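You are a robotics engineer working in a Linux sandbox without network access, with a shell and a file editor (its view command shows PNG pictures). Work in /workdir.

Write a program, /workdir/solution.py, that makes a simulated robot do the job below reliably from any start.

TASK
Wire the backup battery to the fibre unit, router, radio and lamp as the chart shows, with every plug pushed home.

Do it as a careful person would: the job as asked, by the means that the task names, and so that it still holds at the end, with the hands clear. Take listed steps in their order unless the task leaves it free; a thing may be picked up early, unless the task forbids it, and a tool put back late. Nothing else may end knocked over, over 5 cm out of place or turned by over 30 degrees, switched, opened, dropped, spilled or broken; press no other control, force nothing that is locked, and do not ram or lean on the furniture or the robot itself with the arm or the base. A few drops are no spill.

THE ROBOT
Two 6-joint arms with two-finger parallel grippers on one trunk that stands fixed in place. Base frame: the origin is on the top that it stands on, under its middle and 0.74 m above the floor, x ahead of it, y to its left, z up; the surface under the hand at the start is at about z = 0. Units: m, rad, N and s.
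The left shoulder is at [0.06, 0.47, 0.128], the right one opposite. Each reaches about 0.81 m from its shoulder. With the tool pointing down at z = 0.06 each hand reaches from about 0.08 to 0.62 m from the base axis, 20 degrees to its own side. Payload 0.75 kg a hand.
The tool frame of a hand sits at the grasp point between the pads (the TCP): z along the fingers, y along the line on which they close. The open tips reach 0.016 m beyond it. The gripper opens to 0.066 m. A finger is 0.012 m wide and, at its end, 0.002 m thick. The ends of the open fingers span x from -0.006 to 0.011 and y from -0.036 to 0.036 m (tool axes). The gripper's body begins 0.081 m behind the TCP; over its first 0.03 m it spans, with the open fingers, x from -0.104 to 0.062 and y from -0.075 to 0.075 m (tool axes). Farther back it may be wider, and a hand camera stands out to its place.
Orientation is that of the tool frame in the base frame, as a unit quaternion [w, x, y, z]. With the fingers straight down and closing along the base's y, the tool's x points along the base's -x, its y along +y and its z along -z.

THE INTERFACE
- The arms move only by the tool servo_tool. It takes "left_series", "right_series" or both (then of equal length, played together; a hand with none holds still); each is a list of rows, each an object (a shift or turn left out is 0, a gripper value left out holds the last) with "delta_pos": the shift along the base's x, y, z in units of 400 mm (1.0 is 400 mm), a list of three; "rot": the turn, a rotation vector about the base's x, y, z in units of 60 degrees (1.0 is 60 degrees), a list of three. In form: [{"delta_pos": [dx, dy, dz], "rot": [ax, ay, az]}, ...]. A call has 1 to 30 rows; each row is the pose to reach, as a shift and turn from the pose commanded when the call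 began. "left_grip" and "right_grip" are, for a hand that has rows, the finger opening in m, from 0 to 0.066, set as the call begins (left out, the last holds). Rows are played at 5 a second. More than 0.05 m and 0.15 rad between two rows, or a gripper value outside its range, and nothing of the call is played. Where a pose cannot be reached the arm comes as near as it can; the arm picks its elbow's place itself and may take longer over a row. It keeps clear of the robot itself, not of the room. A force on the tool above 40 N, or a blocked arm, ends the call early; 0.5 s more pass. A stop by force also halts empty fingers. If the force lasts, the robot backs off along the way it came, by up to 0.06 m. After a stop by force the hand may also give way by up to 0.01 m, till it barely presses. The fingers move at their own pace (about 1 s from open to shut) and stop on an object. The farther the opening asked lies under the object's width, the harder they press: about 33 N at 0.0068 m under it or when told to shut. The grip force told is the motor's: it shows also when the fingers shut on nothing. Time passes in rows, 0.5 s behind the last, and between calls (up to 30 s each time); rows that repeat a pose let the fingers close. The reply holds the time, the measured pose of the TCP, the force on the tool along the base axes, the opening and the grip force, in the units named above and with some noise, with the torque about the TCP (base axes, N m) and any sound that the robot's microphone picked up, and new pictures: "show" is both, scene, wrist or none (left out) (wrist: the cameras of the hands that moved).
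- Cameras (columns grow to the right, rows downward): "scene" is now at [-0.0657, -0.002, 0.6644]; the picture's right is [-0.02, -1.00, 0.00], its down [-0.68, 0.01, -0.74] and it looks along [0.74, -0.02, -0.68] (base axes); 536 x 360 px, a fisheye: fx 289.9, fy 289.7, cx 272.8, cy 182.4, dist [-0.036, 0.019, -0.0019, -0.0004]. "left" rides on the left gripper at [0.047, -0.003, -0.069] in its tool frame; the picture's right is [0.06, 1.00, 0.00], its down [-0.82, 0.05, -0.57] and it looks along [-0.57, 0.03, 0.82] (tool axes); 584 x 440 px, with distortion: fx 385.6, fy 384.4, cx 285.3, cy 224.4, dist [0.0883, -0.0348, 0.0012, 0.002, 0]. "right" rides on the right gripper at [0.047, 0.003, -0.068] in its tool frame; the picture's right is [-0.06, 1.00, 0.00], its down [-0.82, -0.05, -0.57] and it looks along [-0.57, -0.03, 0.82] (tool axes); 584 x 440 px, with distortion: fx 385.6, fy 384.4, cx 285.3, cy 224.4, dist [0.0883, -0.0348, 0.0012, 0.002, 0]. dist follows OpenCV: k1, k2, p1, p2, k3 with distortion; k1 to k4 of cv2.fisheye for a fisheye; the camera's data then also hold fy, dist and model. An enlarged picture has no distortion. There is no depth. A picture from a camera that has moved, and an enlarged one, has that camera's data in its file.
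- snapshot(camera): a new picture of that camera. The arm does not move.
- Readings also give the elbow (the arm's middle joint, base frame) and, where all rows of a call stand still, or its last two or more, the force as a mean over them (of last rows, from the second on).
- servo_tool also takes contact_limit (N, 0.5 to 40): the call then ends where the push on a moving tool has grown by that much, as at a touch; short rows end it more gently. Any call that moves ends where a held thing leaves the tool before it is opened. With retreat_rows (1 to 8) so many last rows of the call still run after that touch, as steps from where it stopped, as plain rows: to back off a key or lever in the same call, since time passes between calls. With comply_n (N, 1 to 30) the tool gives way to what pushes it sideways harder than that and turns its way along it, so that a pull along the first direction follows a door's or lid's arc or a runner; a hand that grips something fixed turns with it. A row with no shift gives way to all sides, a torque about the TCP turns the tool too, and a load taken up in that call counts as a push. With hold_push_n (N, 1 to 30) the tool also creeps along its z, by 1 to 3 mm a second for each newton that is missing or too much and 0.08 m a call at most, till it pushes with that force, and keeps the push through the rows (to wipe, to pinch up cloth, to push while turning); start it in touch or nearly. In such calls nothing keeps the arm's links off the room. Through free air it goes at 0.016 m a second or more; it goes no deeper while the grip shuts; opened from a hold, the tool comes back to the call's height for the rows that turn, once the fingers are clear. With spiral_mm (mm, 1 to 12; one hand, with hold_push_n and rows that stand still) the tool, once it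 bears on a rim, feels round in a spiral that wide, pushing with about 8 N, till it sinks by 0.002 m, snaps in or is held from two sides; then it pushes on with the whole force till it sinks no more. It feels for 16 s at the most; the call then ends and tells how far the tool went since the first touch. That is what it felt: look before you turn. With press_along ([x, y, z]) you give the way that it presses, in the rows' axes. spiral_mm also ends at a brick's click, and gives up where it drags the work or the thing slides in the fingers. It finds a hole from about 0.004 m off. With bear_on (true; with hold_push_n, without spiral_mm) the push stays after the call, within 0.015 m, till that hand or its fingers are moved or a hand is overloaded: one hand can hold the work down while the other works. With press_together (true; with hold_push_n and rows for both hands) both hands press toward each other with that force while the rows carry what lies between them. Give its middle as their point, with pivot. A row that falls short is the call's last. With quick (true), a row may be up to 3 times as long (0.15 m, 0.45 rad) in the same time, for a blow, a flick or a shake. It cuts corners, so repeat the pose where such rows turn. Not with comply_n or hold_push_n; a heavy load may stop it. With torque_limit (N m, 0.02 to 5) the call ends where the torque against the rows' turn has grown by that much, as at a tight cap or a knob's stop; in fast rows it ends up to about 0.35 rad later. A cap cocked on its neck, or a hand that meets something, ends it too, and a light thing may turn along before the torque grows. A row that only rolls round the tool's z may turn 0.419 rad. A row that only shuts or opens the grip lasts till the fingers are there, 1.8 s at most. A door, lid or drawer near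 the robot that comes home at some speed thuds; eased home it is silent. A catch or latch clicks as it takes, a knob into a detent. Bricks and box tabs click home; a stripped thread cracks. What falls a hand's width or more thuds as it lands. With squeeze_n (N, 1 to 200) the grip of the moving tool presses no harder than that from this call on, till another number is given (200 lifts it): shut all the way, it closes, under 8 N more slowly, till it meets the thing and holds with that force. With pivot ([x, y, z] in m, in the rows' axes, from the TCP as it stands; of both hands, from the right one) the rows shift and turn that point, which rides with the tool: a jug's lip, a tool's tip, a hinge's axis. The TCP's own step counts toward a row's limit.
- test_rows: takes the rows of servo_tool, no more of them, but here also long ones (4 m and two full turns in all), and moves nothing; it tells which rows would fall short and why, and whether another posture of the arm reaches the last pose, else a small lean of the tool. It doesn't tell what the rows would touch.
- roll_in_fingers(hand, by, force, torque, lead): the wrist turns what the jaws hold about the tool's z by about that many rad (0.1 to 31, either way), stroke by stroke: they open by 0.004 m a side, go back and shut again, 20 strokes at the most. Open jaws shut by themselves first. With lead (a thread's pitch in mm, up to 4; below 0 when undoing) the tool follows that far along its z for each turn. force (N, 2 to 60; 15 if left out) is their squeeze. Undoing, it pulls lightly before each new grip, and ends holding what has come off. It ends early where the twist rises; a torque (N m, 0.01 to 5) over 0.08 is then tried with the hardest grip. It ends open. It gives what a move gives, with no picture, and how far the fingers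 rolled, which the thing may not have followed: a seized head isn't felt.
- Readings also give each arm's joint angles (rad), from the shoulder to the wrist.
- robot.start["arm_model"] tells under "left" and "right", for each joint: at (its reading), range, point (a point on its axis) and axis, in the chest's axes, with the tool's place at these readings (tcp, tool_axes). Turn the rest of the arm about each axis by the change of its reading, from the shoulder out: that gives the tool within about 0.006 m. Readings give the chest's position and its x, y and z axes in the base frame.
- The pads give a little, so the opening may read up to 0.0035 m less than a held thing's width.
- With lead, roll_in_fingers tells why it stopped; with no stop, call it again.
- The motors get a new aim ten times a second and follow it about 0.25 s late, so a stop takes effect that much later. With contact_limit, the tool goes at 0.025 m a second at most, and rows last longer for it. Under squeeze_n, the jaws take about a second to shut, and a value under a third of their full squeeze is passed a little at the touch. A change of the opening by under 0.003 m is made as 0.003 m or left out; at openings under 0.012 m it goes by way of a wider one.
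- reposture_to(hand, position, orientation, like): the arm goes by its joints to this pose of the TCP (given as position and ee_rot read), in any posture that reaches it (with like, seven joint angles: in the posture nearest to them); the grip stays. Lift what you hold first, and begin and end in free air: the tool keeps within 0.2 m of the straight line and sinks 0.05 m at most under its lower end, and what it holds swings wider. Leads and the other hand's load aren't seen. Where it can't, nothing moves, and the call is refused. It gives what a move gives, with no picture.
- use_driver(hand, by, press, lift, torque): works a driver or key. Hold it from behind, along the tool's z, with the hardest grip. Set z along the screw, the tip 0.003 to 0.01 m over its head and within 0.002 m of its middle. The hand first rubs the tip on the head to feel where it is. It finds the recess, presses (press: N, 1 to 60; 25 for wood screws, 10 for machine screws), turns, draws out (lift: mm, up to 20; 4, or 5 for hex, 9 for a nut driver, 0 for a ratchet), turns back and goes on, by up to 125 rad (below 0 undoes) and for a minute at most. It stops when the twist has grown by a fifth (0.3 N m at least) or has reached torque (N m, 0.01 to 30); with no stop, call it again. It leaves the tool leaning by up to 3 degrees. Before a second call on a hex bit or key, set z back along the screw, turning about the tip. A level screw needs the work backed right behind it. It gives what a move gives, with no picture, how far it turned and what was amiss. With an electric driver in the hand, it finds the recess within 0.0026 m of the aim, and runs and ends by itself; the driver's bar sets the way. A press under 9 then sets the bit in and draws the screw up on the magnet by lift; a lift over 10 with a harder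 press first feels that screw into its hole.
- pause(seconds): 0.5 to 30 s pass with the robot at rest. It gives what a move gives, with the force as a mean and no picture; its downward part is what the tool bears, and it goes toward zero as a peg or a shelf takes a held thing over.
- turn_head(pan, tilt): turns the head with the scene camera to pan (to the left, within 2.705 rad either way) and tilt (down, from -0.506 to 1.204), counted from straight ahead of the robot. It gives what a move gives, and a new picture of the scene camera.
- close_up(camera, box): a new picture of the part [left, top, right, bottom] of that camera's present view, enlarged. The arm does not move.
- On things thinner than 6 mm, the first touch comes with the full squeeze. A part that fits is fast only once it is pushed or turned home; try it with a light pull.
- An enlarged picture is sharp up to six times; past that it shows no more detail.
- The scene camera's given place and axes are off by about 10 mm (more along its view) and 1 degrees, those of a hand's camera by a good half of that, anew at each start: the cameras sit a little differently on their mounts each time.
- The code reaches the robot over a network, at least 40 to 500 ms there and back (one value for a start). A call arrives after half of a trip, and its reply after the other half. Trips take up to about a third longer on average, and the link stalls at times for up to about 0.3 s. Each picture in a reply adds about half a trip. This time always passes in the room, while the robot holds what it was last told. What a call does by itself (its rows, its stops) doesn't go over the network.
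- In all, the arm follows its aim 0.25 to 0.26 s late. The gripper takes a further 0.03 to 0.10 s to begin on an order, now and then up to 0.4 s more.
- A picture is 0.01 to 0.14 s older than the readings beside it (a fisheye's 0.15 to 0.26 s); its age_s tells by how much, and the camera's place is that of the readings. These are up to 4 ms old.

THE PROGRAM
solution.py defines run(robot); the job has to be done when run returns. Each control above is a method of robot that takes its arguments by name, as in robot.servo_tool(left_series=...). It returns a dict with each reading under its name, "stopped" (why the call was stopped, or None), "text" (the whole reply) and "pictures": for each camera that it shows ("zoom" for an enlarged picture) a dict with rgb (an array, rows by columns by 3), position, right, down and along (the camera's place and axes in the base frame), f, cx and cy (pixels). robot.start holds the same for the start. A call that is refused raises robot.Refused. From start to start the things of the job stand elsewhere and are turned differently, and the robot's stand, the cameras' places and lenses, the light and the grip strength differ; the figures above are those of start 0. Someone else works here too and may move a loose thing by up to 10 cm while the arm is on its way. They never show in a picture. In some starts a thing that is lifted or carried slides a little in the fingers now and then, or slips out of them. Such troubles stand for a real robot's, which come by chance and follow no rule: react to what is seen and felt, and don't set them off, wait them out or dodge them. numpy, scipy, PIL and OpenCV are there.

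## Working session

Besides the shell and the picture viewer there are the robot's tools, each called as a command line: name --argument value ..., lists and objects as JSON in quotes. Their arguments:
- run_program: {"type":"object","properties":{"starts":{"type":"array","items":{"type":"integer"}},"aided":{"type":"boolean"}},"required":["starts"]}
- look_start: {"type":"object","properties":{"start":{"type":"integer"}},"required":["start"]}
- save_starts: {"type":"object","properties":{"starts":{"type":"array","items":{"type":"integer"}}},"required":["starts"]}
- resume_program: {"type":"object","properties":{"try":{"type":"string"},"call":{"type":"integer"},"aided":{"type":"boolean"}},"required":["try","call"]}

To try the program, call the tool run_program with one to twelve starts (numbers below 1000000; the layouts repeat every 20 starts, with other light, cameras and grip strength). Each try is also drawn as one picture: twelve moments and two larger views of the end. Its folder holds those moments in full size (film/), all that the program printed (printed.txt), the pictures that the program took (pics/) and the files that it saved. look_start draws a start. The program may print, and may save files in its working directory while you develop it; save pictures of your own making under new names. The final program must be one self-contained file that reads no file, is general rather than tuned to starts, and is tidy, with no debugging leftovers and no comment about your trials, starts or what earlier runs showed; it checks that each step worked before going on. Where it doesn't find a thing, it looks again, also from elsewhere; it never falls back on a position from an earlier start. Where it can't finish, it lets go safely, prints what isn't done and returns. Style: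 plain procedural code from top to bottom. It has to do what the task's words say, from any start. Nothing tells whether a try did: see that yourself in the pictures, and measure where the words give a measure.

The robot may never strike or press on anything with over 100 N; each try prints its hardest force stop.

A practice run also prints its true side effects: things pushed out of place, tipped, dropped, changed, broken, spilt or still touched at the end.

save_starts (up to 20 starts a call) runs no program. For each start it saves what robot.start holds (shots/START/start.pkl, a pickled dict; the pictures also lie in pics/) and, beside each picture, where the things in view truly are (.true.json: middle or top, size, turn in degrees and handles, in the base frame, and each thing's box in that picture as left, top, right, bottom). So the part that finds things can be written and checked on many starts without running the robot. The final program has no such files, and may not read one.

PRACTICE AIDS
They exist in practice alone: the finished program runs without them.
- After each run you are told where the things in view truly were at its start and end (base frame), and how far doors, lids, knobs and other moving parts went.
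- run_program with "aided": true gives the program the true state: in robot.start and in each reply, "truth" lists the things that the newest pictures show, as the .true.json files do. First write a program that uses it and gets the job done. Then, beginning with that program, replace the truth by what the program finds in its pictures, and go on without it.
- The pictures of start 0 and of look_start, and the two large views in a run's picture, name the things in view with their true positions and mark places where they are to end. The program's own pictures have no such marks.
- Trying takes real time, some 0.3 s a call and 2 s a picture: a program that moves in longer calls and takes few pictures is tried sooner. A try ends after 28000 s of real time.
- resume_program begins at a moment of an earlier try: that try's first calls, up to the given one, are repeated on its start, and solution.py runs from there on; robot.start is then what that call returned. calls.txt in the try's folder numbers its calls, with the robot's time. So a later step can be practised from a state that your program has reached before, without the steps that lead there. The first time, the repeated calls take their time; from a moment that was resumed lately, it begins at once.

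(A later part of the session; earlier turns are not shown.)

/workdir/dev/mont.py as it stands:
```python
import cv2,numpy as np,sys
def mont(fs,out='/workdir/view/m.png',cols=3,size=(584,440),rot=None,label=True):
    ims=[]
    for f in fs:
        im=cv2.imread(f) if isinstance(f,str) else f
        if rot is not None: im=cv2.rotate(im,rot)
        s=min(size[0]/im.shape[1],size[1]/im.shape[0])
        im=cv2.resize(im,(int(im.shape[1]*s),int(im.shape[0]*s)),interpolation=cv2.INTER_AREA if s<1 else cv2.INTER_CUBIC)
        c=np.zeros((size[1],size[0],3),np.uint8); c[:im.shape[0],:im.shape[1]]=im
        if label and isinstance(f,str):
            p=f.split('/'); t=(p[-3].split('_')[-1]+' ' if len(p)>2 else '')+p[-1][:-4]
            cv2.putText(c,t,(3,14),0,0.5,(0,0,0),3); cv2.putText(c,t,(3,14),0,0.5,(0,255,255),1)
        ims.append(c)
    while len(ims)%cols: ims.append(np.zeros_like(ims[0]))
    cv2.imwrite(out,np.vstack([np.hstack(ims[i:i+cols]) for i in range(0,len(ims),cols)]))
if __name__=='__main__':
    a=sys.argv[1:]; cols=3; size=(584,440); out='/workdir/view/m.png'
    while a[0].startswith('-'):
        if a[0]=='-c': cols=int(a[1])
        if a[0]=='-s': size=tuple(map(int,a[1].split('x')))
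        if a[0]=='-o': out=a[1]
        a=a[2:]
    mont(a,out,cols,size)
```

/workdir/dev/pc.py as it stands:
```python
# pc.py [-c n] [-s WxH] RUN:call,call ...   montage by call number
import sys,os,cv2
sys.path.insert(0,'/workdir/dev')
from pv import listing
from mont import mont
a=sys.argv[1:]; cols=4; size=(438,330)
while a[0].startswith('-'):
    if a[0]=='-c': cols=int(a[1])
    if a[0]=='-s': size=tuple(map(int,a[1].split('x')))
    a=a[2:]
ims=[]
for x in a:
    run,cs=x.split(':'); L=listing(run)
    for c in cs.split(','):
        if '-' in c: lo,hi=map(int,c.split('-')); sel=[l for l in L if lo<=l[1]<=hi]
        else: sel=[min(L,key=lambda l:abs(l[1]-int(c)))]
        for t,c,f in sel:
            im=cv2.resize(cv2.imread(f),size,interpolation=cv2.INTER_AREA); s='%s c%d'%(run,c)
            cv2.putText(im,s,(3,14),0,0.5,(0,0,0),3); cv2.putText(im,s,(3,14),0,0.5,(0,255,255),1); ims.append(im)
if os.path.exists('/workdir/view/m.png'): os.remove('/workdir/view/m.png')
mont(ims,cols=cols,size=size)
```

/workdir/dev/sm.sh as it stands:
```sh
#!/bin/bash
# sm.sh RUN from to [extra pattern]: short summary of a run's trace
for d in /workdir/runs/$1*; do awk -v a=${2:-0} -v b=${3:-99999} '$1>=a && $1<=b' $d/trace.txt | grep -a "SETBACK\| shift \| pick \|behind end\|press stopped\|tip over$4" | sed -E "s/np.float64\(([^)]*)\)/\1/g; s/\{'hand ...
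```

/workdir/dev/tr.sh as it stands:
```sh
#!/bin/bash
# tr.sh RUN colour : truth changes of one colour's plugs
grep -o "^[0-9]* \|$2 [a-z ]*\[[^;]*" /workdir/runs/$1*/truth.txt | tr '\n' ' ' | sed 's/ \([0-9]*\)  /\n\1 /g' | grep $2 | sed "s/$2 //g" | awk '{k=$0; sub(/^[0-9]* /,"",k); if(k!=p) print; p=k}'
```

```bash
cd /workdir && bash dev/sm.sh 052 0 9999 "\|hang\|opening\|recog"; bash dev/tr.sh 052 orange | head -40;  python3 dev/pc.py -c 2 -s 584x440 052*86:415-440
```

```text
402 recognise orange flat 1.164 0.968 lead 0.591 [0.394 0.164 0.014] bearing 170.5 tilt [-4.704 64.19] 0.006 0
402 hang l f0 p-30 r0 [0.394 0.164 0.014] 170.5
406 recognise orange flat 1.23 0.971 lead 1.23 [0.394 0.168 0.010] bearing 170.8 tilt [-5.027 63.55] 0.006 0
406 pick orange flat l f0 p-30 r0 [0.394 0.168 0.010] 170.8 0.000 [0 0] [0 0]
408 recognise orange flat 1.256 0.965 lead 1.256 [0.393 0.168 0.010] bearing 170.8 tilt [-4.964 63.46] 0.006 0
413 opening 0.010
424 recognise orange flat 0.997 0.928 lead 0.632 [0.447 0.134 0.020] bearing 177.2 tilt [-28.86 47.16] 0.014 -14
399  flat [0.394, 0.17, 0.011] y72 t86 h23 round [0.431, 0.491, 0.007] y24 t88 h19
400 flat [0.394, 0.17, 0.011] y72 t86 h23 round [0.431, 0.491, 0.007] y24 t88 h19
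412 flat [0.393, 0.168, 0.009] y-65 t88 h19 round [0.431, 0.491, 0.007] y25 t88 h20
413 flat [0.393, 0.169, 0.041] y-64 t88 h18 round [0.433, 0.492, 0.006] y23 t90 h17
414 flat [0.432, 0.29, 0.218] y74 t66 h35 round [0.437, 0.493, 0.006] y26 t90 h15
415 flat [0.447, 0.326, 0.264] y87 t63 h35 round [0.443, 0.431, 0.006] y28 t90 h16
416 flat [0.447, 0.148, 0.109] y88 t62 h36 round [0.446, 0.432, 0.006] y28 t90 h13
417 flat [0.448, 0.148, 0.015] y89 t63 h37 round [0.444, 0.431, 0.006] y29 t90 h15
418 flat [0.448, 0.151, 0.015] y-6 t63 h39 round [0.444, 0.431, 0.006] y30 t90 h15
419 flat [0.447, 0.139, 0.016] y50 t62 h39 round [0.443, 0.431, 0.006] y30 t89 h17
429 flat [0.447, 0.139, 0.016] y50 t62 h39 round [0.443, 0.431, 0.006] y30 t89 h17 
```

View /workdir/view/m.png

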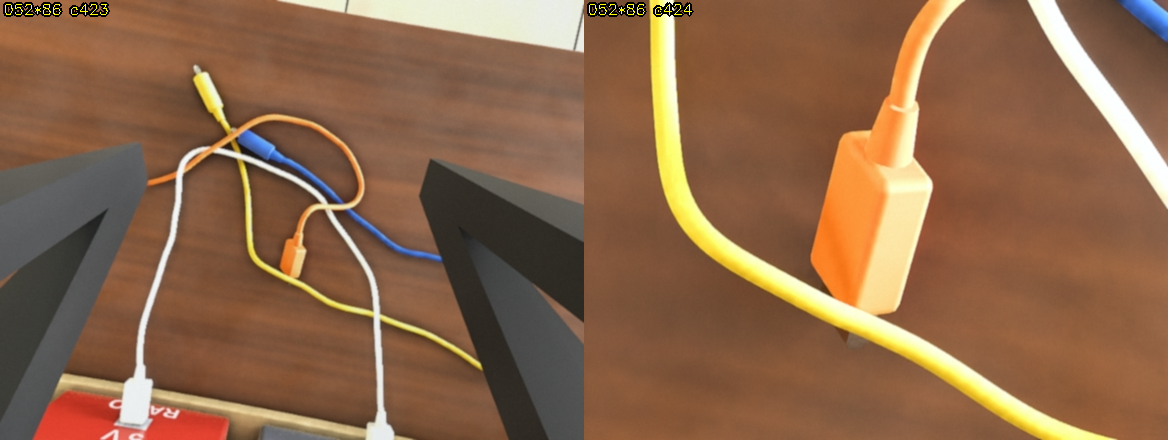

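```bash
cd /workdir; wc -l src/*.py; cat src/p0_head.py src/p1_arm.py
```

```text
   26 src/p0_head.py
  199 src/p1_arm.py
   74 src/p2_cam.py
  174 src/p3_fit.py
   63 src/p4_room.py
  185 src/p5_table.py
  131 src/p6_board.py
  401 src/p7_pick.py
  215 src/p8_push.py
  213 src/p9_main.py
 1681 total
"""Wire the backup battery to the four devices as the chart shows."""
from contextlib import suppress
from itertools import permutations, product
from types import SimpleNamespace

import cv2
import numpy as np
from scipy.spatial.transform import Rotation

HANDS = ('left', 'right')
SIDE = {'left': 1, 'right': -1}
X, Y, Z = np.eye(3)


class Setback(Exception):
    """A step did not work; the job takes a new look and tries again."""


class Lost(Setback):
    """A plug is nowhere to be seen; the job goes on with the others and comes back to it."""


def altered(thing, **changes):
    return SimpleNamespace(**{**vars(thing), **changes})


# ---------------------------------------------------------------- the arms

SHOULDER = np.array([0.06, 0.47, 0.128])
UPPER_ARM = np.array([0.05955, 0.0, 0.3])
FOREARM = 0.3
WRIST_TO_TCP = 0.1993
REACH = 0.599
ARM_RADIUS = 0.031
AERIAL_TIP = np.array([-0.046, 0.229, 0.23])
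JOINT_RANGE = np.array([[-3.054, -1.815, 0.035, -3.054, -1.832, -3.054],
                        [3.054, 1.221, 3.106, 3.054, 2.199, 3.054]])
TOOL_ON_WRIST = np.array([[0.0, 0, 1], [0, 1, 0], [-1, 0, 0]])
# A joint rests short of its aim by its sag, and by its friction on the side it came from (rad).
SAG = np.array([0.0, -0.019, -0.007, 0.001, 0.0, 0.0])
FRICTION = np.array([0.002, 0.015, 0.007, 0.003, 0.003, 0.002])
STIFFNESS = np.array([60.0, 135.0, 120.0, 58.0, 58.0, 10.0])


def turn(vector):
    return Rotation.from_rotvec(vector).as_matrix()


def turn_vector(matrix):
    return Rotation.from_matrix(matrix).as_rotvec()


def unit(vector):
    return vector / np.linalg.norm(vector)


def heading(degrees):
    return np.array([np.cos(np.radians(degrees)), np.sin(np.radians(degrees)), 0.0])


def wrap(degrees):
    return (degrees + 180) % 360 - 180


def hand_axes(yaw, pitch=0.0, roll=0.0):
    """Fingers down, camera side towards yaw, the wrist leant that way by pitch; roll is about the level x."""
    return Rotation.from_euler('ZXY', [yaw, roll, pitch], degrees=True).as_matrix() * [1, -1, -1]


def forward(hand, joints):
    """Place and axes of the tool, and its Jacobian."""
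    side = SIDE[hand]
    pivots = np.array([[0, 0, -side], Y, Y, [-side, 0, 0], Y, [-side, 0, 0]], float)
    links = [SHOULDER * [1, side, 1], 0 * X, UPPER_ARM, FOREARM * X, 0 * X, 0 * X]
    place, axes, points, lines = np.zeros(3), np.eye(3), [], []
    for pivot, link, angle in zip(pivots, links, joints - [0, 0, np.pi / 2, 0, 0, 0]):
        place = place + axes @ link
        points.append(place)
        lines.append(axes @ pivot)
        axes = axes @ turn(pivot * angle)
    place = place + axes[:, 0] * WRIST_TO_TCP
    return place, axes @ TOOL_ON_WRIST, np.vstack([np.cross(lines, place - points).T, np.transpose(lines)])


def wrist_offset(hand, place, axes):
    return place - axes[:, 2] * WRIST_TO_TCP - SHOULDER * [1, SIDE[hand], 1]


def inverse(hand, place, axes):
    side = SIDE[hand]
    wrist = wrist_offset(hand, place, axes)
    upper, bend = np.linalg.norm(UPPER_ARM), np.arctan2(UPPER_ARM[0], UPPER_ARM[2])
    span = min(np.linalg.norm(wrist), upper + FOREARM - 1e-4)
    bearing = np.arctan2(wrist[1], wrist[0])
    rise = np.arctan2(wrist[2], np.hypot(wrist[0], wrist[1]))
    shoulder = np.pi / 2 - rise - bend - np.arccos((upper ** 2 + span ** 2 - FOREARM ** 2) / (2 * upper * span))
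    elbow = np.pi + bend - np.arccos((upper ** 2 + FOREARM ** 2 - span ** 2) / (2 * upper * FOREARM))
    rest = turn(Y * (np.pi / 2 - shoulder - elbow)) @ turn(-Z * bearing) @ axes @ TOOL_ON_WRIST.T
    return np.array([-side * bearing, shoulder, elbow, -side * np.arctan2(rest[1, 0], -rest[2, 0]),
                     np.arccos(np.clip(rest[0, 0], -1, 1)), -side * np.arctan2(rest[0, 1], rest[0, 2])])


def reachable(hand, place, axes, slack=0.0, joint_slack=0.04):
    if np.linalg.norm(wrist_offset(hand, place, axes)) > REACH - slack:
        return False
    joints = inverse(hand, place, axes)
    return bool(np.all(joints > JOINT_RANGE[0] + joint_slack) and np.all(joints < JOINT_RANGE[1] - joint_slack))


def arm_points(job, hand, place, axes):
    """Points along both sides of the arm, in the board's frame, with the known error of the readings taken out."""
    axes = job.tilt[hand].T @ axes
    joints = inverse(hand, place, axes)
    shoulder, wrist = SHOULDER * [1, SIDE[hand], 1], place - axes[:, 2] * WRIST_TO_TCP
    elbow = shoulder + turn(-Z * SIDE[hand] * joints[0]) @ turn(Y * joints[1]) @ UPPER_ARM
    middle = np.r_[np.linspace(shoulder, elbow, 10), np.linspace(elbow, wrist, 30), np.linspace(wrist, place, 6)[1:3]]
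    aside = np.outer(np.r_[np.full(10, 0.028), np.linspace(0.028, 0.006, 32)], unit(np.cross(Z, wrist - shoulder)))
    return (np.r_[middle + aside, middle, middle - aside] - job.board.place) @ job.board.axes


def lean_to_reach(job, hand, place, axes):
    """The axes, leant towards the shoulder as far as it takes to reach the place, with the forearm over the aerial."""
    for _ in range(120):
        wrist = wrist_offset(hand, place, axes)
        over_aerial = np.linalg.norm(arm_points(job, hand, place, axes) - AERIAL_TIP, axis=1).min()
        if np.linalg.norm(wrist) <= REACH and over_aerial > ARM_RADIUS + 0.0005:
            break
        axes = turn(0.005 * unit(np.cross(axes[:, 2], wrist))) @ axes
    return axes


def joints_now(job, hand):
    """The joint readings, which are coarse, refined by the reading of the tool's place."""
    joints = np.delete(job.reading[hand + '_joint angles'], 2)
    place, _, jacobian = forward(hand, joints)
    return joints + np.linalg.pinv(jacobian[:3]) @ (job.reading[hand + '_position'] - place)


def tool_pose(job, hand):
    return forward(hand, joints_now(job, hand))[:2]


def opening(job, hand):
    return job.reading[hand + '_opening']


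def take_command(job, hand, place, axes):
    """Go to a pose by the joints, after which the commanded pose is known exactly."""
    x, y, z, w = Rotation.from_matrix(axes).as_quat()
    joints = inverse(hand, place, axes)
    job.reading = job.robot.reposture_to(hand=hand, position=place.tolist(), orientation=[w, x, y, z],
                                         like=np.insert(joints, 2, 0.0).tolist())
    job.aim[hand] = joints


def renew_command(job, hand):
    """A stop leaves the commanded pose a little unsure; in free air it is made known again."""
    place, axes, _ = forward(hand, job.aim[hand])
    take_command(job, hand, place, lean_to_reach(job, hand, place, axes))


def play(job, hand, aims, grip=None):
    """Command these joint angles one after the other, in rows short enough for the servo."""
    path = [job.aim[hand]]
    for aim in np.clip(aims, JOINT_RANGE[0] + 0.005, JOINT_RANGE[1] - 0.005):
        (place, axes, _), (last_place, last_axes, _) = forward(hand, aim), forward(hand, path[-1])
        length = max(np.linalg.norm(place - last_place) / 0.04, np.linalg.norm(turn_vector(axes @ last_axes.T)) / 0.13,
                     np.abs(aim - path[-1]).max() / 0.25)
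        path += list(np.linspace(path[-1], aim, int(length) + 2)[1:])
    for first in range(1, len(path), 22):
        start, start_axes, _ = forward(hand, job.aim[hand])
        rows = []
        for aim in path[first:first + 22]:
            place, axes, _ = forward(hand, aim)
            rows.append({'delta_pos': ((place - start) / 0.4).tolist(),
                         'rot': (turn_vector(axes @ start_axes.T) / (np.pi / 3)).tolist()})
        order = {hand + '_series': rows}
        if grip is not None and first == 1:
            order[hand + '_grip'] = float(grip)
        job.reading = job.robot.servo_tool(**order)
        job.aim[hand] = aim
        trace_servo(job, hand)
        if job.reading['stopped']:
            job.aim[hand] = joints_now(job, hand) + SAG
            raise Setback('the %s arm stopped: %s' % (hand, job.reading['stopped']))
        if np.abs(joints_now(job, hand) - aim).max() > 0.4:
            job.aim[hand] = joints_now(job, hand)
            raise Setback('the %s arm does not follow' % hand)


def joint_path(job, hand, poses, pace):
    """Joint angles along straight lines from where the tool is through the poses."""
    path = [joints_now(job, hand)]
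    for place, axes in poses:
        begin, end = path[-1], inverse(hand, place, lean_to_reach(job, hand, place, axes))
        start = forward(hand, begin)[0]
        count = int(max(np.linalg.norm(place - start) / pace, np.abs(end - begin)[3:].max() / 0.12)) + 1
        for share in np.arange(1, count + 1) / count:
            blend = begin + share * (end - begin)
            between = start + share * (place - start)
            joints = inverse(hand, between, lean_to_reach(job, hand, between, forward(hand, blend)[1]))
            path.append(joints if np.abs(joints - blend).max() < 1.0 else blend)


def move(job, hand, *poses, pace=0.03, grip=None):
    """Take the tool through the poses, making up for sag and friction; gives how far each joint fell short."""
    path, aims = joint_path(job, hand, poses, pace), []
    for joints, step in zip(path[1:], np.diff(path, axis=0)):
        job.way[hand] = np.where(np.abs(step) > 0.001, np.sign(step), job.way[hand])
        aims.append(joints + SAG + FRICTION * job.way[hand] + job.trim[hand])
    play(job, hand, aims + aims[-1:] * 2, grip)
    return path[-1] - joints_now(job, hand)


def nudge(job, hand, place, axes, pace=0.012, gain=0.6):
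    """A short move in free air, from whose shortfall the next one learns."""
    short = move(job, hand, (place, axes), pace=pace)
    job.trim[hand] = np.clip(job.trim[hand] + gain * short, -0.03, 0.03)


def set_grip(job, hand, width):
    play(job, hand, [job.aim[hand]] * 5, width)
```

```bash
cd /workdir; cat src/p7_pick.py
```

```text
# ---------------------------------------------------------------- picking plugs up and laying them down
# A grip is a hand with a facing (180 when the plug points away from the camera, else 0), a pitch and a roll.

PAD_MIDDLE = 0.004
PUSH_GRIP = -0.005
LOOSE_SHIFTS = (0.0, PUSH_GRIP, 0.004, -0.009, 0.008)
COLLAR_GRIP = -BODY / 2 - 0.008
LEANS = (0, 10, -10, 20, -20)
PITCHES, ROUND_ROLLS = range(-40, 31, 10), range(-30, 31, 10)
LOOK_HEIGHTS = (0.06, 0.025)
CARRY_HEIGHTS = (0.085, 0.12, 0.16, 0.2)
# Above this opening, the fingers hold a flat plug rolled, by two opposite edges.
ACROSS_CORNERS = 0.0174


def bearing_of(axes):
    return np.degrees(np.arctan2(axes[1, 0], axes[0, 0]))


def lying(kind, place, bearing):
    return SimpleNamespace(kind=kind, place=np.r_[place[:2], KINDS[kind].body[1] / 2], axes=turn(Z * np.radians(bearing)))


def on_edge(plug):
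    return plug.kind != 'round' and abs(plug.axes[2, 1]) > 0.8


def grip_pose(plug, grip, shift=PUSH_GRIP):
    """The tool pose that holds a plug this far ahead of its middle, the fingertips just off the table."""
    pitch = np.radians(grip.pitch)
    slope = np.clip(np.arcsin(plug.axes[2, 0]), -0.35, 0.35)
    axes = turn(Z * np.radians(bearing_of(plug.axes))) @ turn(-Y * slope) @ hand_axes(grip.facing, grip.pitch, grip.roll)
    depth = 0.016 - (KINDS[plug.kind].body[1] / 2 - 0.0004 - 0.005 * abs(np.sin(pitch))) / np.cos(pitch)
    return plug.place + plug.axes[:, 0] * shift - axes @ [PAD_MIDDLE, 0, depth], axes


def meets_plugs(job, place, axes):
    """Whether the open fingers, coming down to this pose, would meet a plug that sits in a socket."""
    points = [socket.place + X * ahead for socket in job.sockets.values() if socket.filled for ahead in (0.012, 0.025, 0.038)]
    return any(np.all(np.abs((point - place) @ axes[:, :2]) < (0.022, 0.036)) for point in points)


def can_take(job, plug, grip, slack):
    place, axes = grip_pose(plug, grip)
    return (feasible(job, grip.hand, place, axes, slack) and not meets_plugs(job, place, axes)
            and reachable(grip.hand, place - axes[:, 2] * 0.045, axes, slack - 0.005))


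def turns_short_way(hand, first, second):
    """Whether the wrist gets from one pose to the other without winding the lead round the long way."""
    midway = forward(hand, (inverse(hand, *first) + inverse(hand, *second)) / 2)[1]
    return midway[:2, 1] @ unit(first[1][:2, 1] + second[1][:2, 1] + 1e-9) > 0.5


def upright_grip(job, plug, hand, facing, slack, pitches, rolls, best_pitch=3):
    """The least leaning grip with this hand and facing that reaches the plug, or None."""
    for pitch, roll in sorted(product(pitches, rolls), key=lambda lean: np.hypot(lean[0] - best_pitch, 1.6 * lean[1])):
        grip = SimpleNamespace(hand=hand, facing=facing, pitch=pitch, roll=roll)
        if can_take(job, plug, grip, slack):
            return grip
    return None


def push_pose(job, socket, grip, gap, shift=PUSH_GRIP):
    """The tool pose that holds a plug with this grip, its tip at a gap from the socket."""
    place, axes = plug_before(altered(socket, axes=job.board.axes @ INWARDS), gap)
    place, axes = grip_pose(altered(socket, place=place, axes=axes), altered(grip, roll=grip.lean), shift)
    return place, job.tilt[grip.hand] @ axes


def joint_ways(jacobian, way):
    """Which way each joint turns when the tool moves along a way."""
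    return np.sign(np.linalg.solve(jacobian, np.r_[way, 0, 0, 0]))


def stances(job, socket, shift, leans, hands=HANDS):
    """The hands, pitches and sideways leans for a push into a socket; first those where least friction shows as force."""
    grips = [SimpleNamespace(hand=hand, facing=180, pitch=pitch, roll=0, lean=lean)
             for hand in hands for pitch in (10, 12, 14, 18, 22, 26, 30, 34) for lean in leans]
    for slack in (0.004, 0.0, -0.004, -0.008):
        found = [grip for grip in grips if all(feasible(job, grip.hand, *push_pose(job, socket, grip, gap, shift), slack)
                                               for gap in (-KINDS[socket.kind].length, 0.005))]
        if found:
            break
    for grip in found:
        jacobian = forward(grip.hand, inverse(grip.hand, *push_pose(job, socket, grip, 0.0, shift)))[2]
        friction = np.linalg.solve(jacobian.T, FRICTION * STIFFNESS * joint_ways(jacobian, -X))[:3]
        grip.cost = np.linalg.norm(1.5 * friction - 15 * X) + 0.4 * abs(grip.pitch - 18) + 0.2 * abs(grip.lean)
    return sorted(found, key=lambda grip: grip.cost)[:10]


def pushing_grip(job, plug, socket, slack):
    """A grip that takes the plug where it lies and can push it into the socket, or None."""
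    for roll in LEANS if plug.kind == 'round' else (0, 8, -8):
        for stance in socket.stances:
            grip = altered(stance, roll=roll)
            if can_take(job, plug, grip, slack) and turns_short_way(grip.hand, grip_pose(plug, grip),
                                                                    push_pose(job, socket, grip, 0)):
                return grip
    return None


def free_spots(job, plug, wanted):
    """Places on the table for a plug, first those near the wanted one and clear of the other leads."""
    _, table = look_down(job, wanted[1])
    others = (table.colours >= 0) & (table.colours != COLOURS.index(plug.colour))
    room = cv2.distanceTransform((~others).astype(np.uint8), cv2.DIST_L2, 3) / 1000
    spots = []
    for cell, free in zip(table.cells[::15, ::15].reshape(-1, 3), room[::15, ::15].ravel()):
        ahead, across, _ = (cell - job.board.place) @ job.board.axes
        if 0.07 < ahead < 0.23 and abs(across) < 0.52:
            spots.append((np.linalg.norm(cell[:2] - wanted[:2]) + 8 * max(0.0, 0.035 - free), cell))
    return [cell for _, cell in sorted(spots, key=lambda spot: spot[0])]


def loose_grips(job, plug, slack, rolls):
    """The least leaning grip for each hand and facing, the best first; after setbacks the other facing gets its turn."""
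    grips = filter(None, [upright_grip(job, plug, hand, facing, slack, PITCHES, rolls) for hand in HANDS for facing in (0, 180)])
    wanted = 180 * (job.setbacks // 2 % 2)
    return sorted(grips, key=lambda grip: np.hypot(grip.pitch, 1.6 * grip.roll) + 6 * (grip.facing != wanted))


def plan_lay(job, plug, grips, spots, turn_by, rolls):
    """The first spot where one of the grips can lay the plug down, so turned; gives that grip, the plug and the grip there."""
    for cell, grip in product(spots, grips):
        laid = lying(plug.kind, cell, bearing_of(plug.axes) + turn_by)
        pitches = [pitch for pitch in PITCHES if abs(pitch - grip.pitch) <= 20]
        put = upright_grip(job, laid, grip.hand, grip.facing, 0.0, pitches, rolls, grip.pitch)
        if put and turns_short_way(grip.hand, grip_pose(plug, grip), grip_pose(laid, put)):
            # Taken with the pitch that it is laid down with, the plug comes down level.
            alike = altered(grip, pitch=put.pitch)
            return alike if can_take(job, plug, alike, 0.012) else grip, laid, put
    return None


def plan_shift(job, plug, spots, turn_by):
    """Choose a grip, one of the spots and the grip to lay the plug down there, turned as far as the wrist allows."""
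    for slack, share in ((0.012, 1.0), (0.012, 0.6), (0.0, 1.0), (0.012, 0.3), (0.0, 0.5), (0.0, 0.0)):
        # The fingers roll a flat plug with them, and too far rolled it ends on its edge.
        rolls = ROUND_ROLLS if plug.kind == 'round' else LEANS[:3] if slack else LEANS
        plan = plan_lay(job, plug, loose_grips(job, plug, slack, rolls), spots, share * turn_by, rolls)
        if plan:
            return plan
    raise Setback('the %s plug lies out of reach' % plug.colour)


def seen_from(table, plug):
    """How far each cell of the map lies ahead of a plug's middle, and to its left."""
    return np.moveaxis((table.cells - plug.place) @ turn(Z * np.radians(bearing_of(plug.axes))), -1, 0)[:2]


def stretch_of(table, lead, plug, place, radius):
    """The stretch of a lead that lies round a place, as if it were a round plug that points roughly like this one."""
    cells = table.cells[lead & (np.linalg.norm(table.cells[..., :2] - place[:2], axis=-1) < radius)]
    way = np.linalg.svd(cells - cells.mean(0), full_matrices=False)[2][0]
    way = way * np.copysign(1, way @ plug.axes[:, 0])
    return lying('round', cells.mean(0), np.degrees(np.arctan2(way[1], way[0])))


def lead_against(job, table, plug, rather):
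    """Where to take a loose lead that lies on or beside a plug, if there is one, and which way to move it off."""
    along, across = seen_from(table, plug)
    ring, near = np.hypot(along, across), (np.abs(along) < 0.012) & (np.abs(across) < KINDS[plug.kind].body[0] / 2 + 0.006)
    taken = [plug.colour] + [socket.colour for socket in job.sockets.values() if socket.filled]
    for colour in [colour for colour in MIX if colour not in taken]:
        own = (table.colours == COLOURS.index(colour)).astype(np.uint8)
        pieces = cv2.connectedComponents(cv2.dilate(own, np.ones((7, 7))))[1] * own
        counts = np.bincount(pieces[near & (own > 0)], minlength=1)
        lead = pieces == counts.argmax()
        cord = lead & (cv2.morphologyEx(own, cv2.MORPH_OPEN, np.ones((8, 8))) == 0)
        free = (table.colours < 0) | (cv2.dilate(cord.astype(np.uint8), np.ones((5, 5))) > 0)
        room = cv2.distanceTransform(cv2.medianBlur(free.astype(np.uint8), 3), cv2.DIST_L2, 3) / 1000
        fit_to_take = cord & (ring > 0.033) & (room > 0.007) & ((along > 0) | (np.abs(across) > 0.014))
        worth = np.where(fit_to_take, np.minimum(room, 0.016) - 0.3 * ring + 0.1 * along, -1)
        if counts.max() > 25 and fit_to_take.any():
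            beside = stretch_of(table, lead, plug, plug.place, 0.025)
            away = beside.axes[:, 1] * np.sign((beside.place - plug.place + 0.006 * rather) @ beside.axes[:, 1])
            return stretch_of(table, cord, plug, table.cells.reshape(-1, 3)[worth.argmax()], 0.012), away
    return None, None


def cluttered(table, plug, shift, within):
    """How much of the other leads lies this near to the plug's left and right sides, where the fingers would come down."""
    along, across = seen_from(table, plug)
    beside = np.abs(across) - KINDS[plug.kind].body[0] / 2
    other = (table.colours >= 0) & (table.colours != COLOURS.index(plug.colour))
    near = other & (np.abs(along - shift) < 0.007) & (beside > 0.0005) & (beside < within)
    return np.array([np.sum(near & (across > 0)), np.sum(near & (across < 0))])


def rolled_like(axes, model):
    across = unit(np.cross(np.cross(axes[:, 0], model[:, 1]), axes[:, 0]))
    return np.c_[axes[:, 0], across, np.cross(axes[:, 0], across)]


def in_tool(view, plug):
    """A plug's pose, and its tip, in the frame of the tool that carries the camera."""
    place, axes = (plug.place - view.tool[0]) @ view.tool[1], view.tool[1].T @ plug.axes
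    tip = place + axes[:, 0] * (BODY / 2 + KINDS[plug.kind].length)
    return altered(plug, place=place, axes=axes, tip=tip)


def held_now(job, hand, plug):
    """Look at the plug between the fingers; gives its pose in the tool's frame."""
    view = close_up(job, hand, placed(plug.place + box(*[(-0.017, 0.017)] * 2, [0.0]), *tool_pose(job, hand)))
    half = KINDS[plug.kind].body[0] / 2
    pads = [placed(box((-0.004, 0.010), (side * (half - 0.002), side * (half + 0.003)), (0.0105, 0.011)), *view.tool)
            for side in (1, -1)]
    place, axes = placed(plug.place, *view.tool), view.tool[1] @ plug.axes
    spread = [0.003, 0.002, 0.003, 0.2 if plug.kind == 'round' else 0.03, 0.15, 0.05]
    fit = max((fit_plug(view, plug.colour, plug.kind, place, axes @ turn(X * roll), spread, pads, (8, 6, 4, 3))
               for roll in ((0.0, 0.2) if plug.kind == 'round' else (0.0,))), key=lambda candidate: candidate.share)
    for pitch in (0.0, 0.2, -0.2) if fit.share < 0.8 else ():
        tilted = axes @ turn(Y * pitch)
        _, slid = slide_shape(view, [(plug_body(plug.kind), MIX[plug.colour])], place, tilted, 0.007, 40, (-0.002, 0.002), pads)
        fit = max(fit, fit_plug(view, plug.colour, plug.kind, slid, tilted, spread, pads, (16, 12, 8, 5, 3)),
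                  key=lambda candidate: candidate.share)
    if plug.kind == 'round':
        fit.axes = rolled_like(fit.axes, axes)
    elif fit.share < 0.9 and opening(job, hand) > ACROSS_CORNERS:
        spread[3] = 0.15
        fit = max([fit] + [fit_plug(view, plug.colour, plug.kind, place, axes @ turn(X * roll), spread, pads)
                           for roll in (0.3, -0.3, 0.6, -0.6)], key=lambda candidate: candidate.share)
    fit = in_tool(view, fit)
    trace('held', fit.share, fit.place * 1000, fit.tip * 1000, np.degrees(turn_vector(fit.axes @ np.diag([-1, 1, -1.]))), opening(job, hand))
    if fit.share < 0.55 or abs(fit.place[1]) > 0.003:
        raise Setback('the %s plug is not between the fingers' % plug.colour)
    return fit


def rolled_to_meet(job, plug, grip):
    """The grip, rolled as far as the arm can to meet the sides of a flat plug that does not lie level."""
    roll = np.degrees(np.arctan(plug.axes[2, 1] / plug.axes[2, 2])) * np.cos(np.radians(grip.facing))
    if plug.kind == 'round' or plug.share < 0.9 or abs(roll - grip.roll) < 12:
        return grip
    grips = [altered(grip, roll=roll) for roll in np.linspace(np.clip(roll, -30, 30), grip.roll, 5)]
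    return next((grip for grip in grips if can_take(job, plug, grip, 0.0)), grip)


def move_lead_off(job, grip, table, plug, rather):
    """Take a loose lead that lies against a plug and lay it a little way off; gives whether there was one to move."""
    hand, (stretch, away) = grip.hand, lead_against(job, table, plug, rather)
    take = stretch and upright_grip(job, stretch, hand, grip.facing, 0.0, PITCHES, LEANS)
    for way in (0.055, 0.04, 0.025) if take else ():
        laid = altered(stretch, place=stretch.place + way * away)
        put = upright_grip(job, laid, hand, grip.facing, 0.0, PITCHES, ROUND_ROLLS)
        if put and (laid.place - job.board.place) @ job.board.axes[:, 0] < TABLE_EDGES[0] - 0.025:
            break
    else:
        return False
    (place, axes), (end, end_axes) = grip_pose(stretch, take, 0.0), grip_pose(laid, put, 0.0)
    place[2] += min(plug.place[2] - KINDS[plug.kind].body[1] / 2, 0.002) - 0.003
    trace('move lead', stretch.place, bearing_of(stretch.axes), way * away, vars(take), vars(put))
    move(job, hand, (place - axes[:, 2] * 0.035, axes), pace=0.015, grip=0.022)
    nudge(job, hand, place - axes[:, 2] * 0.016, axes)
    move(job, hand, (place, axes), pace=0.004)
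    job.holding = 'loose'
    set_grip(job, hand, 0.0)
    trace(' lead held', opening(job, hand), (tool_pose(job, hand)[0] - place) * 1000)
    move(job, hand, (place + Z * 0.022, axes), (end + Z * 0.018, end_axes), (end + Z * 0.005, end_axes), pace=0.008)
    let_go(job, hand, 0.022)
    return True


def look_closely(job, plug, grip):
    """Hold the hand over a plug; gives the map round it, and the plug as seen from there."""
    hand, (place, axes) = grip.hand, grip_pose(plug, grip)
    travel(job, hand, place + axes @ [0.0 if grip.facing else 0.012, 0, -LOOK_HEIGHTS[0]], axes, grip=0.05)
    table = table_map(job, hand, snapshot(job, hand), plug.place, (0.06, 0.06), job.level[hand] if grip.facing else 0.0)
    guesses = [altered(guess, axes=plug.axes) for guess in plug_guesses(table, plug.colour)
               if abs(guess.axes[:, 0] @ plug.axes[:, 0]) > 0.8]
    seen = next(filter(None, (recognise_plug(job, hand, guess, plug.colour, [plug.kind]) for guess in guesses[:1] + [plug])), None)
    if not seen:
        raise Setback('the %s plug is no longer where it was' % plug.colour)
    return table, seen


def pick_up(job, plug, grip, shifts, firmly=False):
    """Take a plug off the table, where its sides are free; gives the pose it should have in the tool's frame."""
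    hand, width = grip.hand, KINDS[plug.kind].body[0]
    table, seen = look_closely(job, plug, grip)
    # A lead that lies on top may be wound round the plug's own, so it is tried to either side.
    for rather in (X, -X):
        if not move_lead_off(job, grip, table, seen, unit(rather + 0.7 * plug.axes[:, 0])):
            break
        for _ in range(2):
            plug.place = seen.place
            table, seen = look_closely(job, plug, grip)
            if np.linalg.norm(seen.place - plug.place) < 0.02:
                break
    if firmly:
        grip = rolled_to_meet(job, seen, grip)
    shifts = [shift for shift in np.roll(shifts, job.setbacks) if feasible(job, hand, *grip_pose(seen, grip, shift), -0.004)]
    shift = min(shifts, key=lambda shift: cluttered(table, seen, shift, 0.009).sum() // 6, default=0.0)
    crowded = cluttered(table, seen, shift, 0.003).sum() >= 6
    trace('pick', plug.colour, plug.kind, vars(grip), seen.place, bearing_of(seen.axes), shift, cluttered(table, seen, shift, 0.009), cluttered(table, seen, shift, 0.003))
    if not shifts or seen.axes[:, 0] @ plug.axes[:, 0] < 0.5 or (firmly and (crowded or on_edge(seen))):
        job.glimpsed = seen
        raise Setback('the %s plug cannot be taken this way' % plug.colour)
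    # Where another lead is near, the finger comes down close to the plug and wedges the two apart.
    left, right = np.where(cluttered(table, seen, shift, 0.009) < 8, 0.0055, 0.0012)
    aside = heading(bearing_of(seen.axes) + 90) * (left - right) / 2
    place, axes = grip_pose(seen, grip, shift)
    nudge(job, hand, place + aside - axes[:, 2] * LOOK_HEIGHTS[1], axes)
    nearer = recognise_plug(job, hand, seen, plug.colour, [plug.kind])
    if nearer and nearer.axes[:, 0] @ seen.axes[:, 0] > 0.5:
        seen = nearer
    place, axes = grip_pose(seen, grip, shift)
    set_grip(job, hand, width + left + right)
    nudge(job, hand, place + aside - axes[:, 2] * 0.014, axes)
    move(job, hand, (place + aside + Z * (0.002 if crowded else -0.001 if firmly else 0.0), axes), pace=0.004)
    trace(' down', (tool_pose(job, hand)[0] - place) @ axes * 1000, place[2])
    if firmly and (place - tool_pose(job, hand)[0]) @ axes[:, 2] > 0.005:
        raise Setback('the fingers do not get down beside the %s plug' % plug.colour)
    job.holding = 'loose'
    set_grip(job, hand, 0.0)
    least = KINDS[plug.kind].body[0 if firmly else 1] - 0.004
    if least < opening(job, hand) < width + (0.0025 if firmly else 0.004):
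        lifted = place + Z * 0.035 + X * max(0.0, job.board.place[0] + 0.06 - place[0]), axes
        move(job, hand, (place + Z * 0.015, axes), lifted, pace=0.008)
        if opening(job, hand) > least:
            seen.place, seen.axes = (seen.place - place) @ axes * [1, 0, 1], hand_axes(grip.facing, grip.pitch).T
            return seen
    raise Setback('the fingers missed the %s plug' % plug.colour)


def let_go(job, hand, width=0.032):
    """Open the fingers and draw them straight back."""
    set_grip(job, hand, width)
    job.holding = None
    place, axes = tool_pose(job, hand)
    move(job, hand, (place - axes[:, 2] * 0.03, axes), pace=0.008)
    renew_command(job, hand)


def plan_tip_over(job, plug, spots, bearing, slant):
    """A grip, and the poses that lay down a flat plug that stands on its edge, rolled this way if the arm can."""
    grips = loose_grips(job, plug, 0.0, LEANS)
    for turned, side, cell, grip in product(bearing + np.array([0, 20, -20, 45, -45]), (slant, -slant), spots[:150:2], grips):
        laid, poses = lying(plug.kind, cell, turned), []
        # It is let go at a slant; before that it is rolled on as far as the arm can, for its lead to follow.
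        for roll, height in ((50, 0.009), (50, 0.03), (70, 0.06), (90, 0.1), (120, 0.12)):
            place, axes = grip_pose(laid, altered(grip, pitch=0, roll=-roll * side if grip.facing else roll * side), 0.0)
            if not feasible(job, grip.hand, place + Z * height, axes):
                break
            poses.insert(0, (place + Z * height, axes))
        place, axes = grip_pose(laid, altered(grip, pitch=0, roll=0), 0.0)
        if len(poses) > 1 and turns_short_way(grip.hand, grip_pose(plug, grip), (place, axes)):
            return grip, [(np.r_[place[:2], poses[0][0][2]], axes)] + poses
    raise Setback('there is no room to tip the %s plug over' % plug.colour)


def tip_over(job, plug, socket):
    """Lay down flat a plug that stands on its edge, with its lead drawn straight, since a bend in it would twist the plug."""
    mate = job.sockets[socket.mate]
    side = np.sign(plug.place[1] - mate.lies)
    spots = free_spots(job, plug, np.array([job.board.place[0] + 0.15, mate.lies + side * (0.38 if mate.filled else 0.5)]))
    grip, poses = plan_tip_over(job, plug, spots, 90 * side, (-1) ** socket.tips)
    socket.tips, socket.edgewise = socket.tips + 1, False
    trace('tip over', poses[-1][0], len(poses), vars(grip), bearing_of(poses[0][1]))
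    pick_up(job, plug, grip, LOOSE_SHIFTS)
    hand = grip.hand
    if opening(job, hand) > 0.013:
        poses = [poses[0], (np.r_[poses[0][0][:2], 0.018], poses[0][1])]
    travel(job, hand, *poses[0], heights=(0.06, *CARRY_HEIGHTS), pace=0.02)
    move(job, hand, *poses[:-1], pace=0.015)
    move(job, hand, poses[-1], pace=0.006)
    let_go(job, hand, opening(job, hand) + 0.016)
    socket.lies = poses[-1][0][1]


def shift_plug(job, plug, socket, spots, turn_by, by_way_of=None):
    """Lay a socket's plug down at one of the spots, turned; gives False if it had to be tipped over instead."""
    if on_edge(plug) or socket.edgewise:
        tip_over(job, plug, socket)
        return False
    grip, laid, put = plan_shift(job, plug, spots, turn_by)
    trace('shift', plug.place, bearing_of(plug.axes), 'to', laid.place, bearing_of(laid.axes), vars(put))
    pick_up(job, plug, grip, LOOSE_SHIFTS)
    hand, (place, axes) = grip.hand, grip_pose(laid, put, 0.0)
    if plug.kind != 'round' and opening(job, hand) < 0.013:
        socket.edgewise = True
        raise Setback('the %s plug stands on its edge' % plug.colour)
    if by_way_of is not None:
        # A plug that is turned high over the table twists its lead, so it comes down first.
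        travel(job, hand, by_way_of, tool_pose(job, hand)[1], heights=CARRY_HEIGHTS, pace=0.02)
        move(job, hand, (np.r_[by_way_of[:2], 0.07], tool_pose(job, hand)[1]), pace=0.02)
    # The plug comes in tip first, so that its lead trails straight behind it and does not swing it round.
    behind = [place - laid.axes[:, 0] * run + Z * (0.02 + 0.2 * run) for run in (0.15, 0.12, 0.09, 0.06, 0.03, 0.0)]
    behind = next((point for point in behind if feasible(job, hand, point, lean_to_reach(job, hand, point, axes), -0.001)
                   and np.linalg.norm(wrist_offset(hand, point, axes)) < REACH + 0.06), behind[-1])
    trace(' trail', behind, place)
    if by_way_of is None:
        travel(job, hand, behind, axes, heights=CARRY_HEIGHTS, pace=0.02)
    move(job, hand, (behind, axes), (place + Z * 0.015, axes), pace=0.015)
    move(job, hand, (place + Z * 0.002, axes), pace=0.006)
    let_go(job, hand, opening(job, hand) + 0.016)
    socket.lies = laid.place[1]
    return True
```

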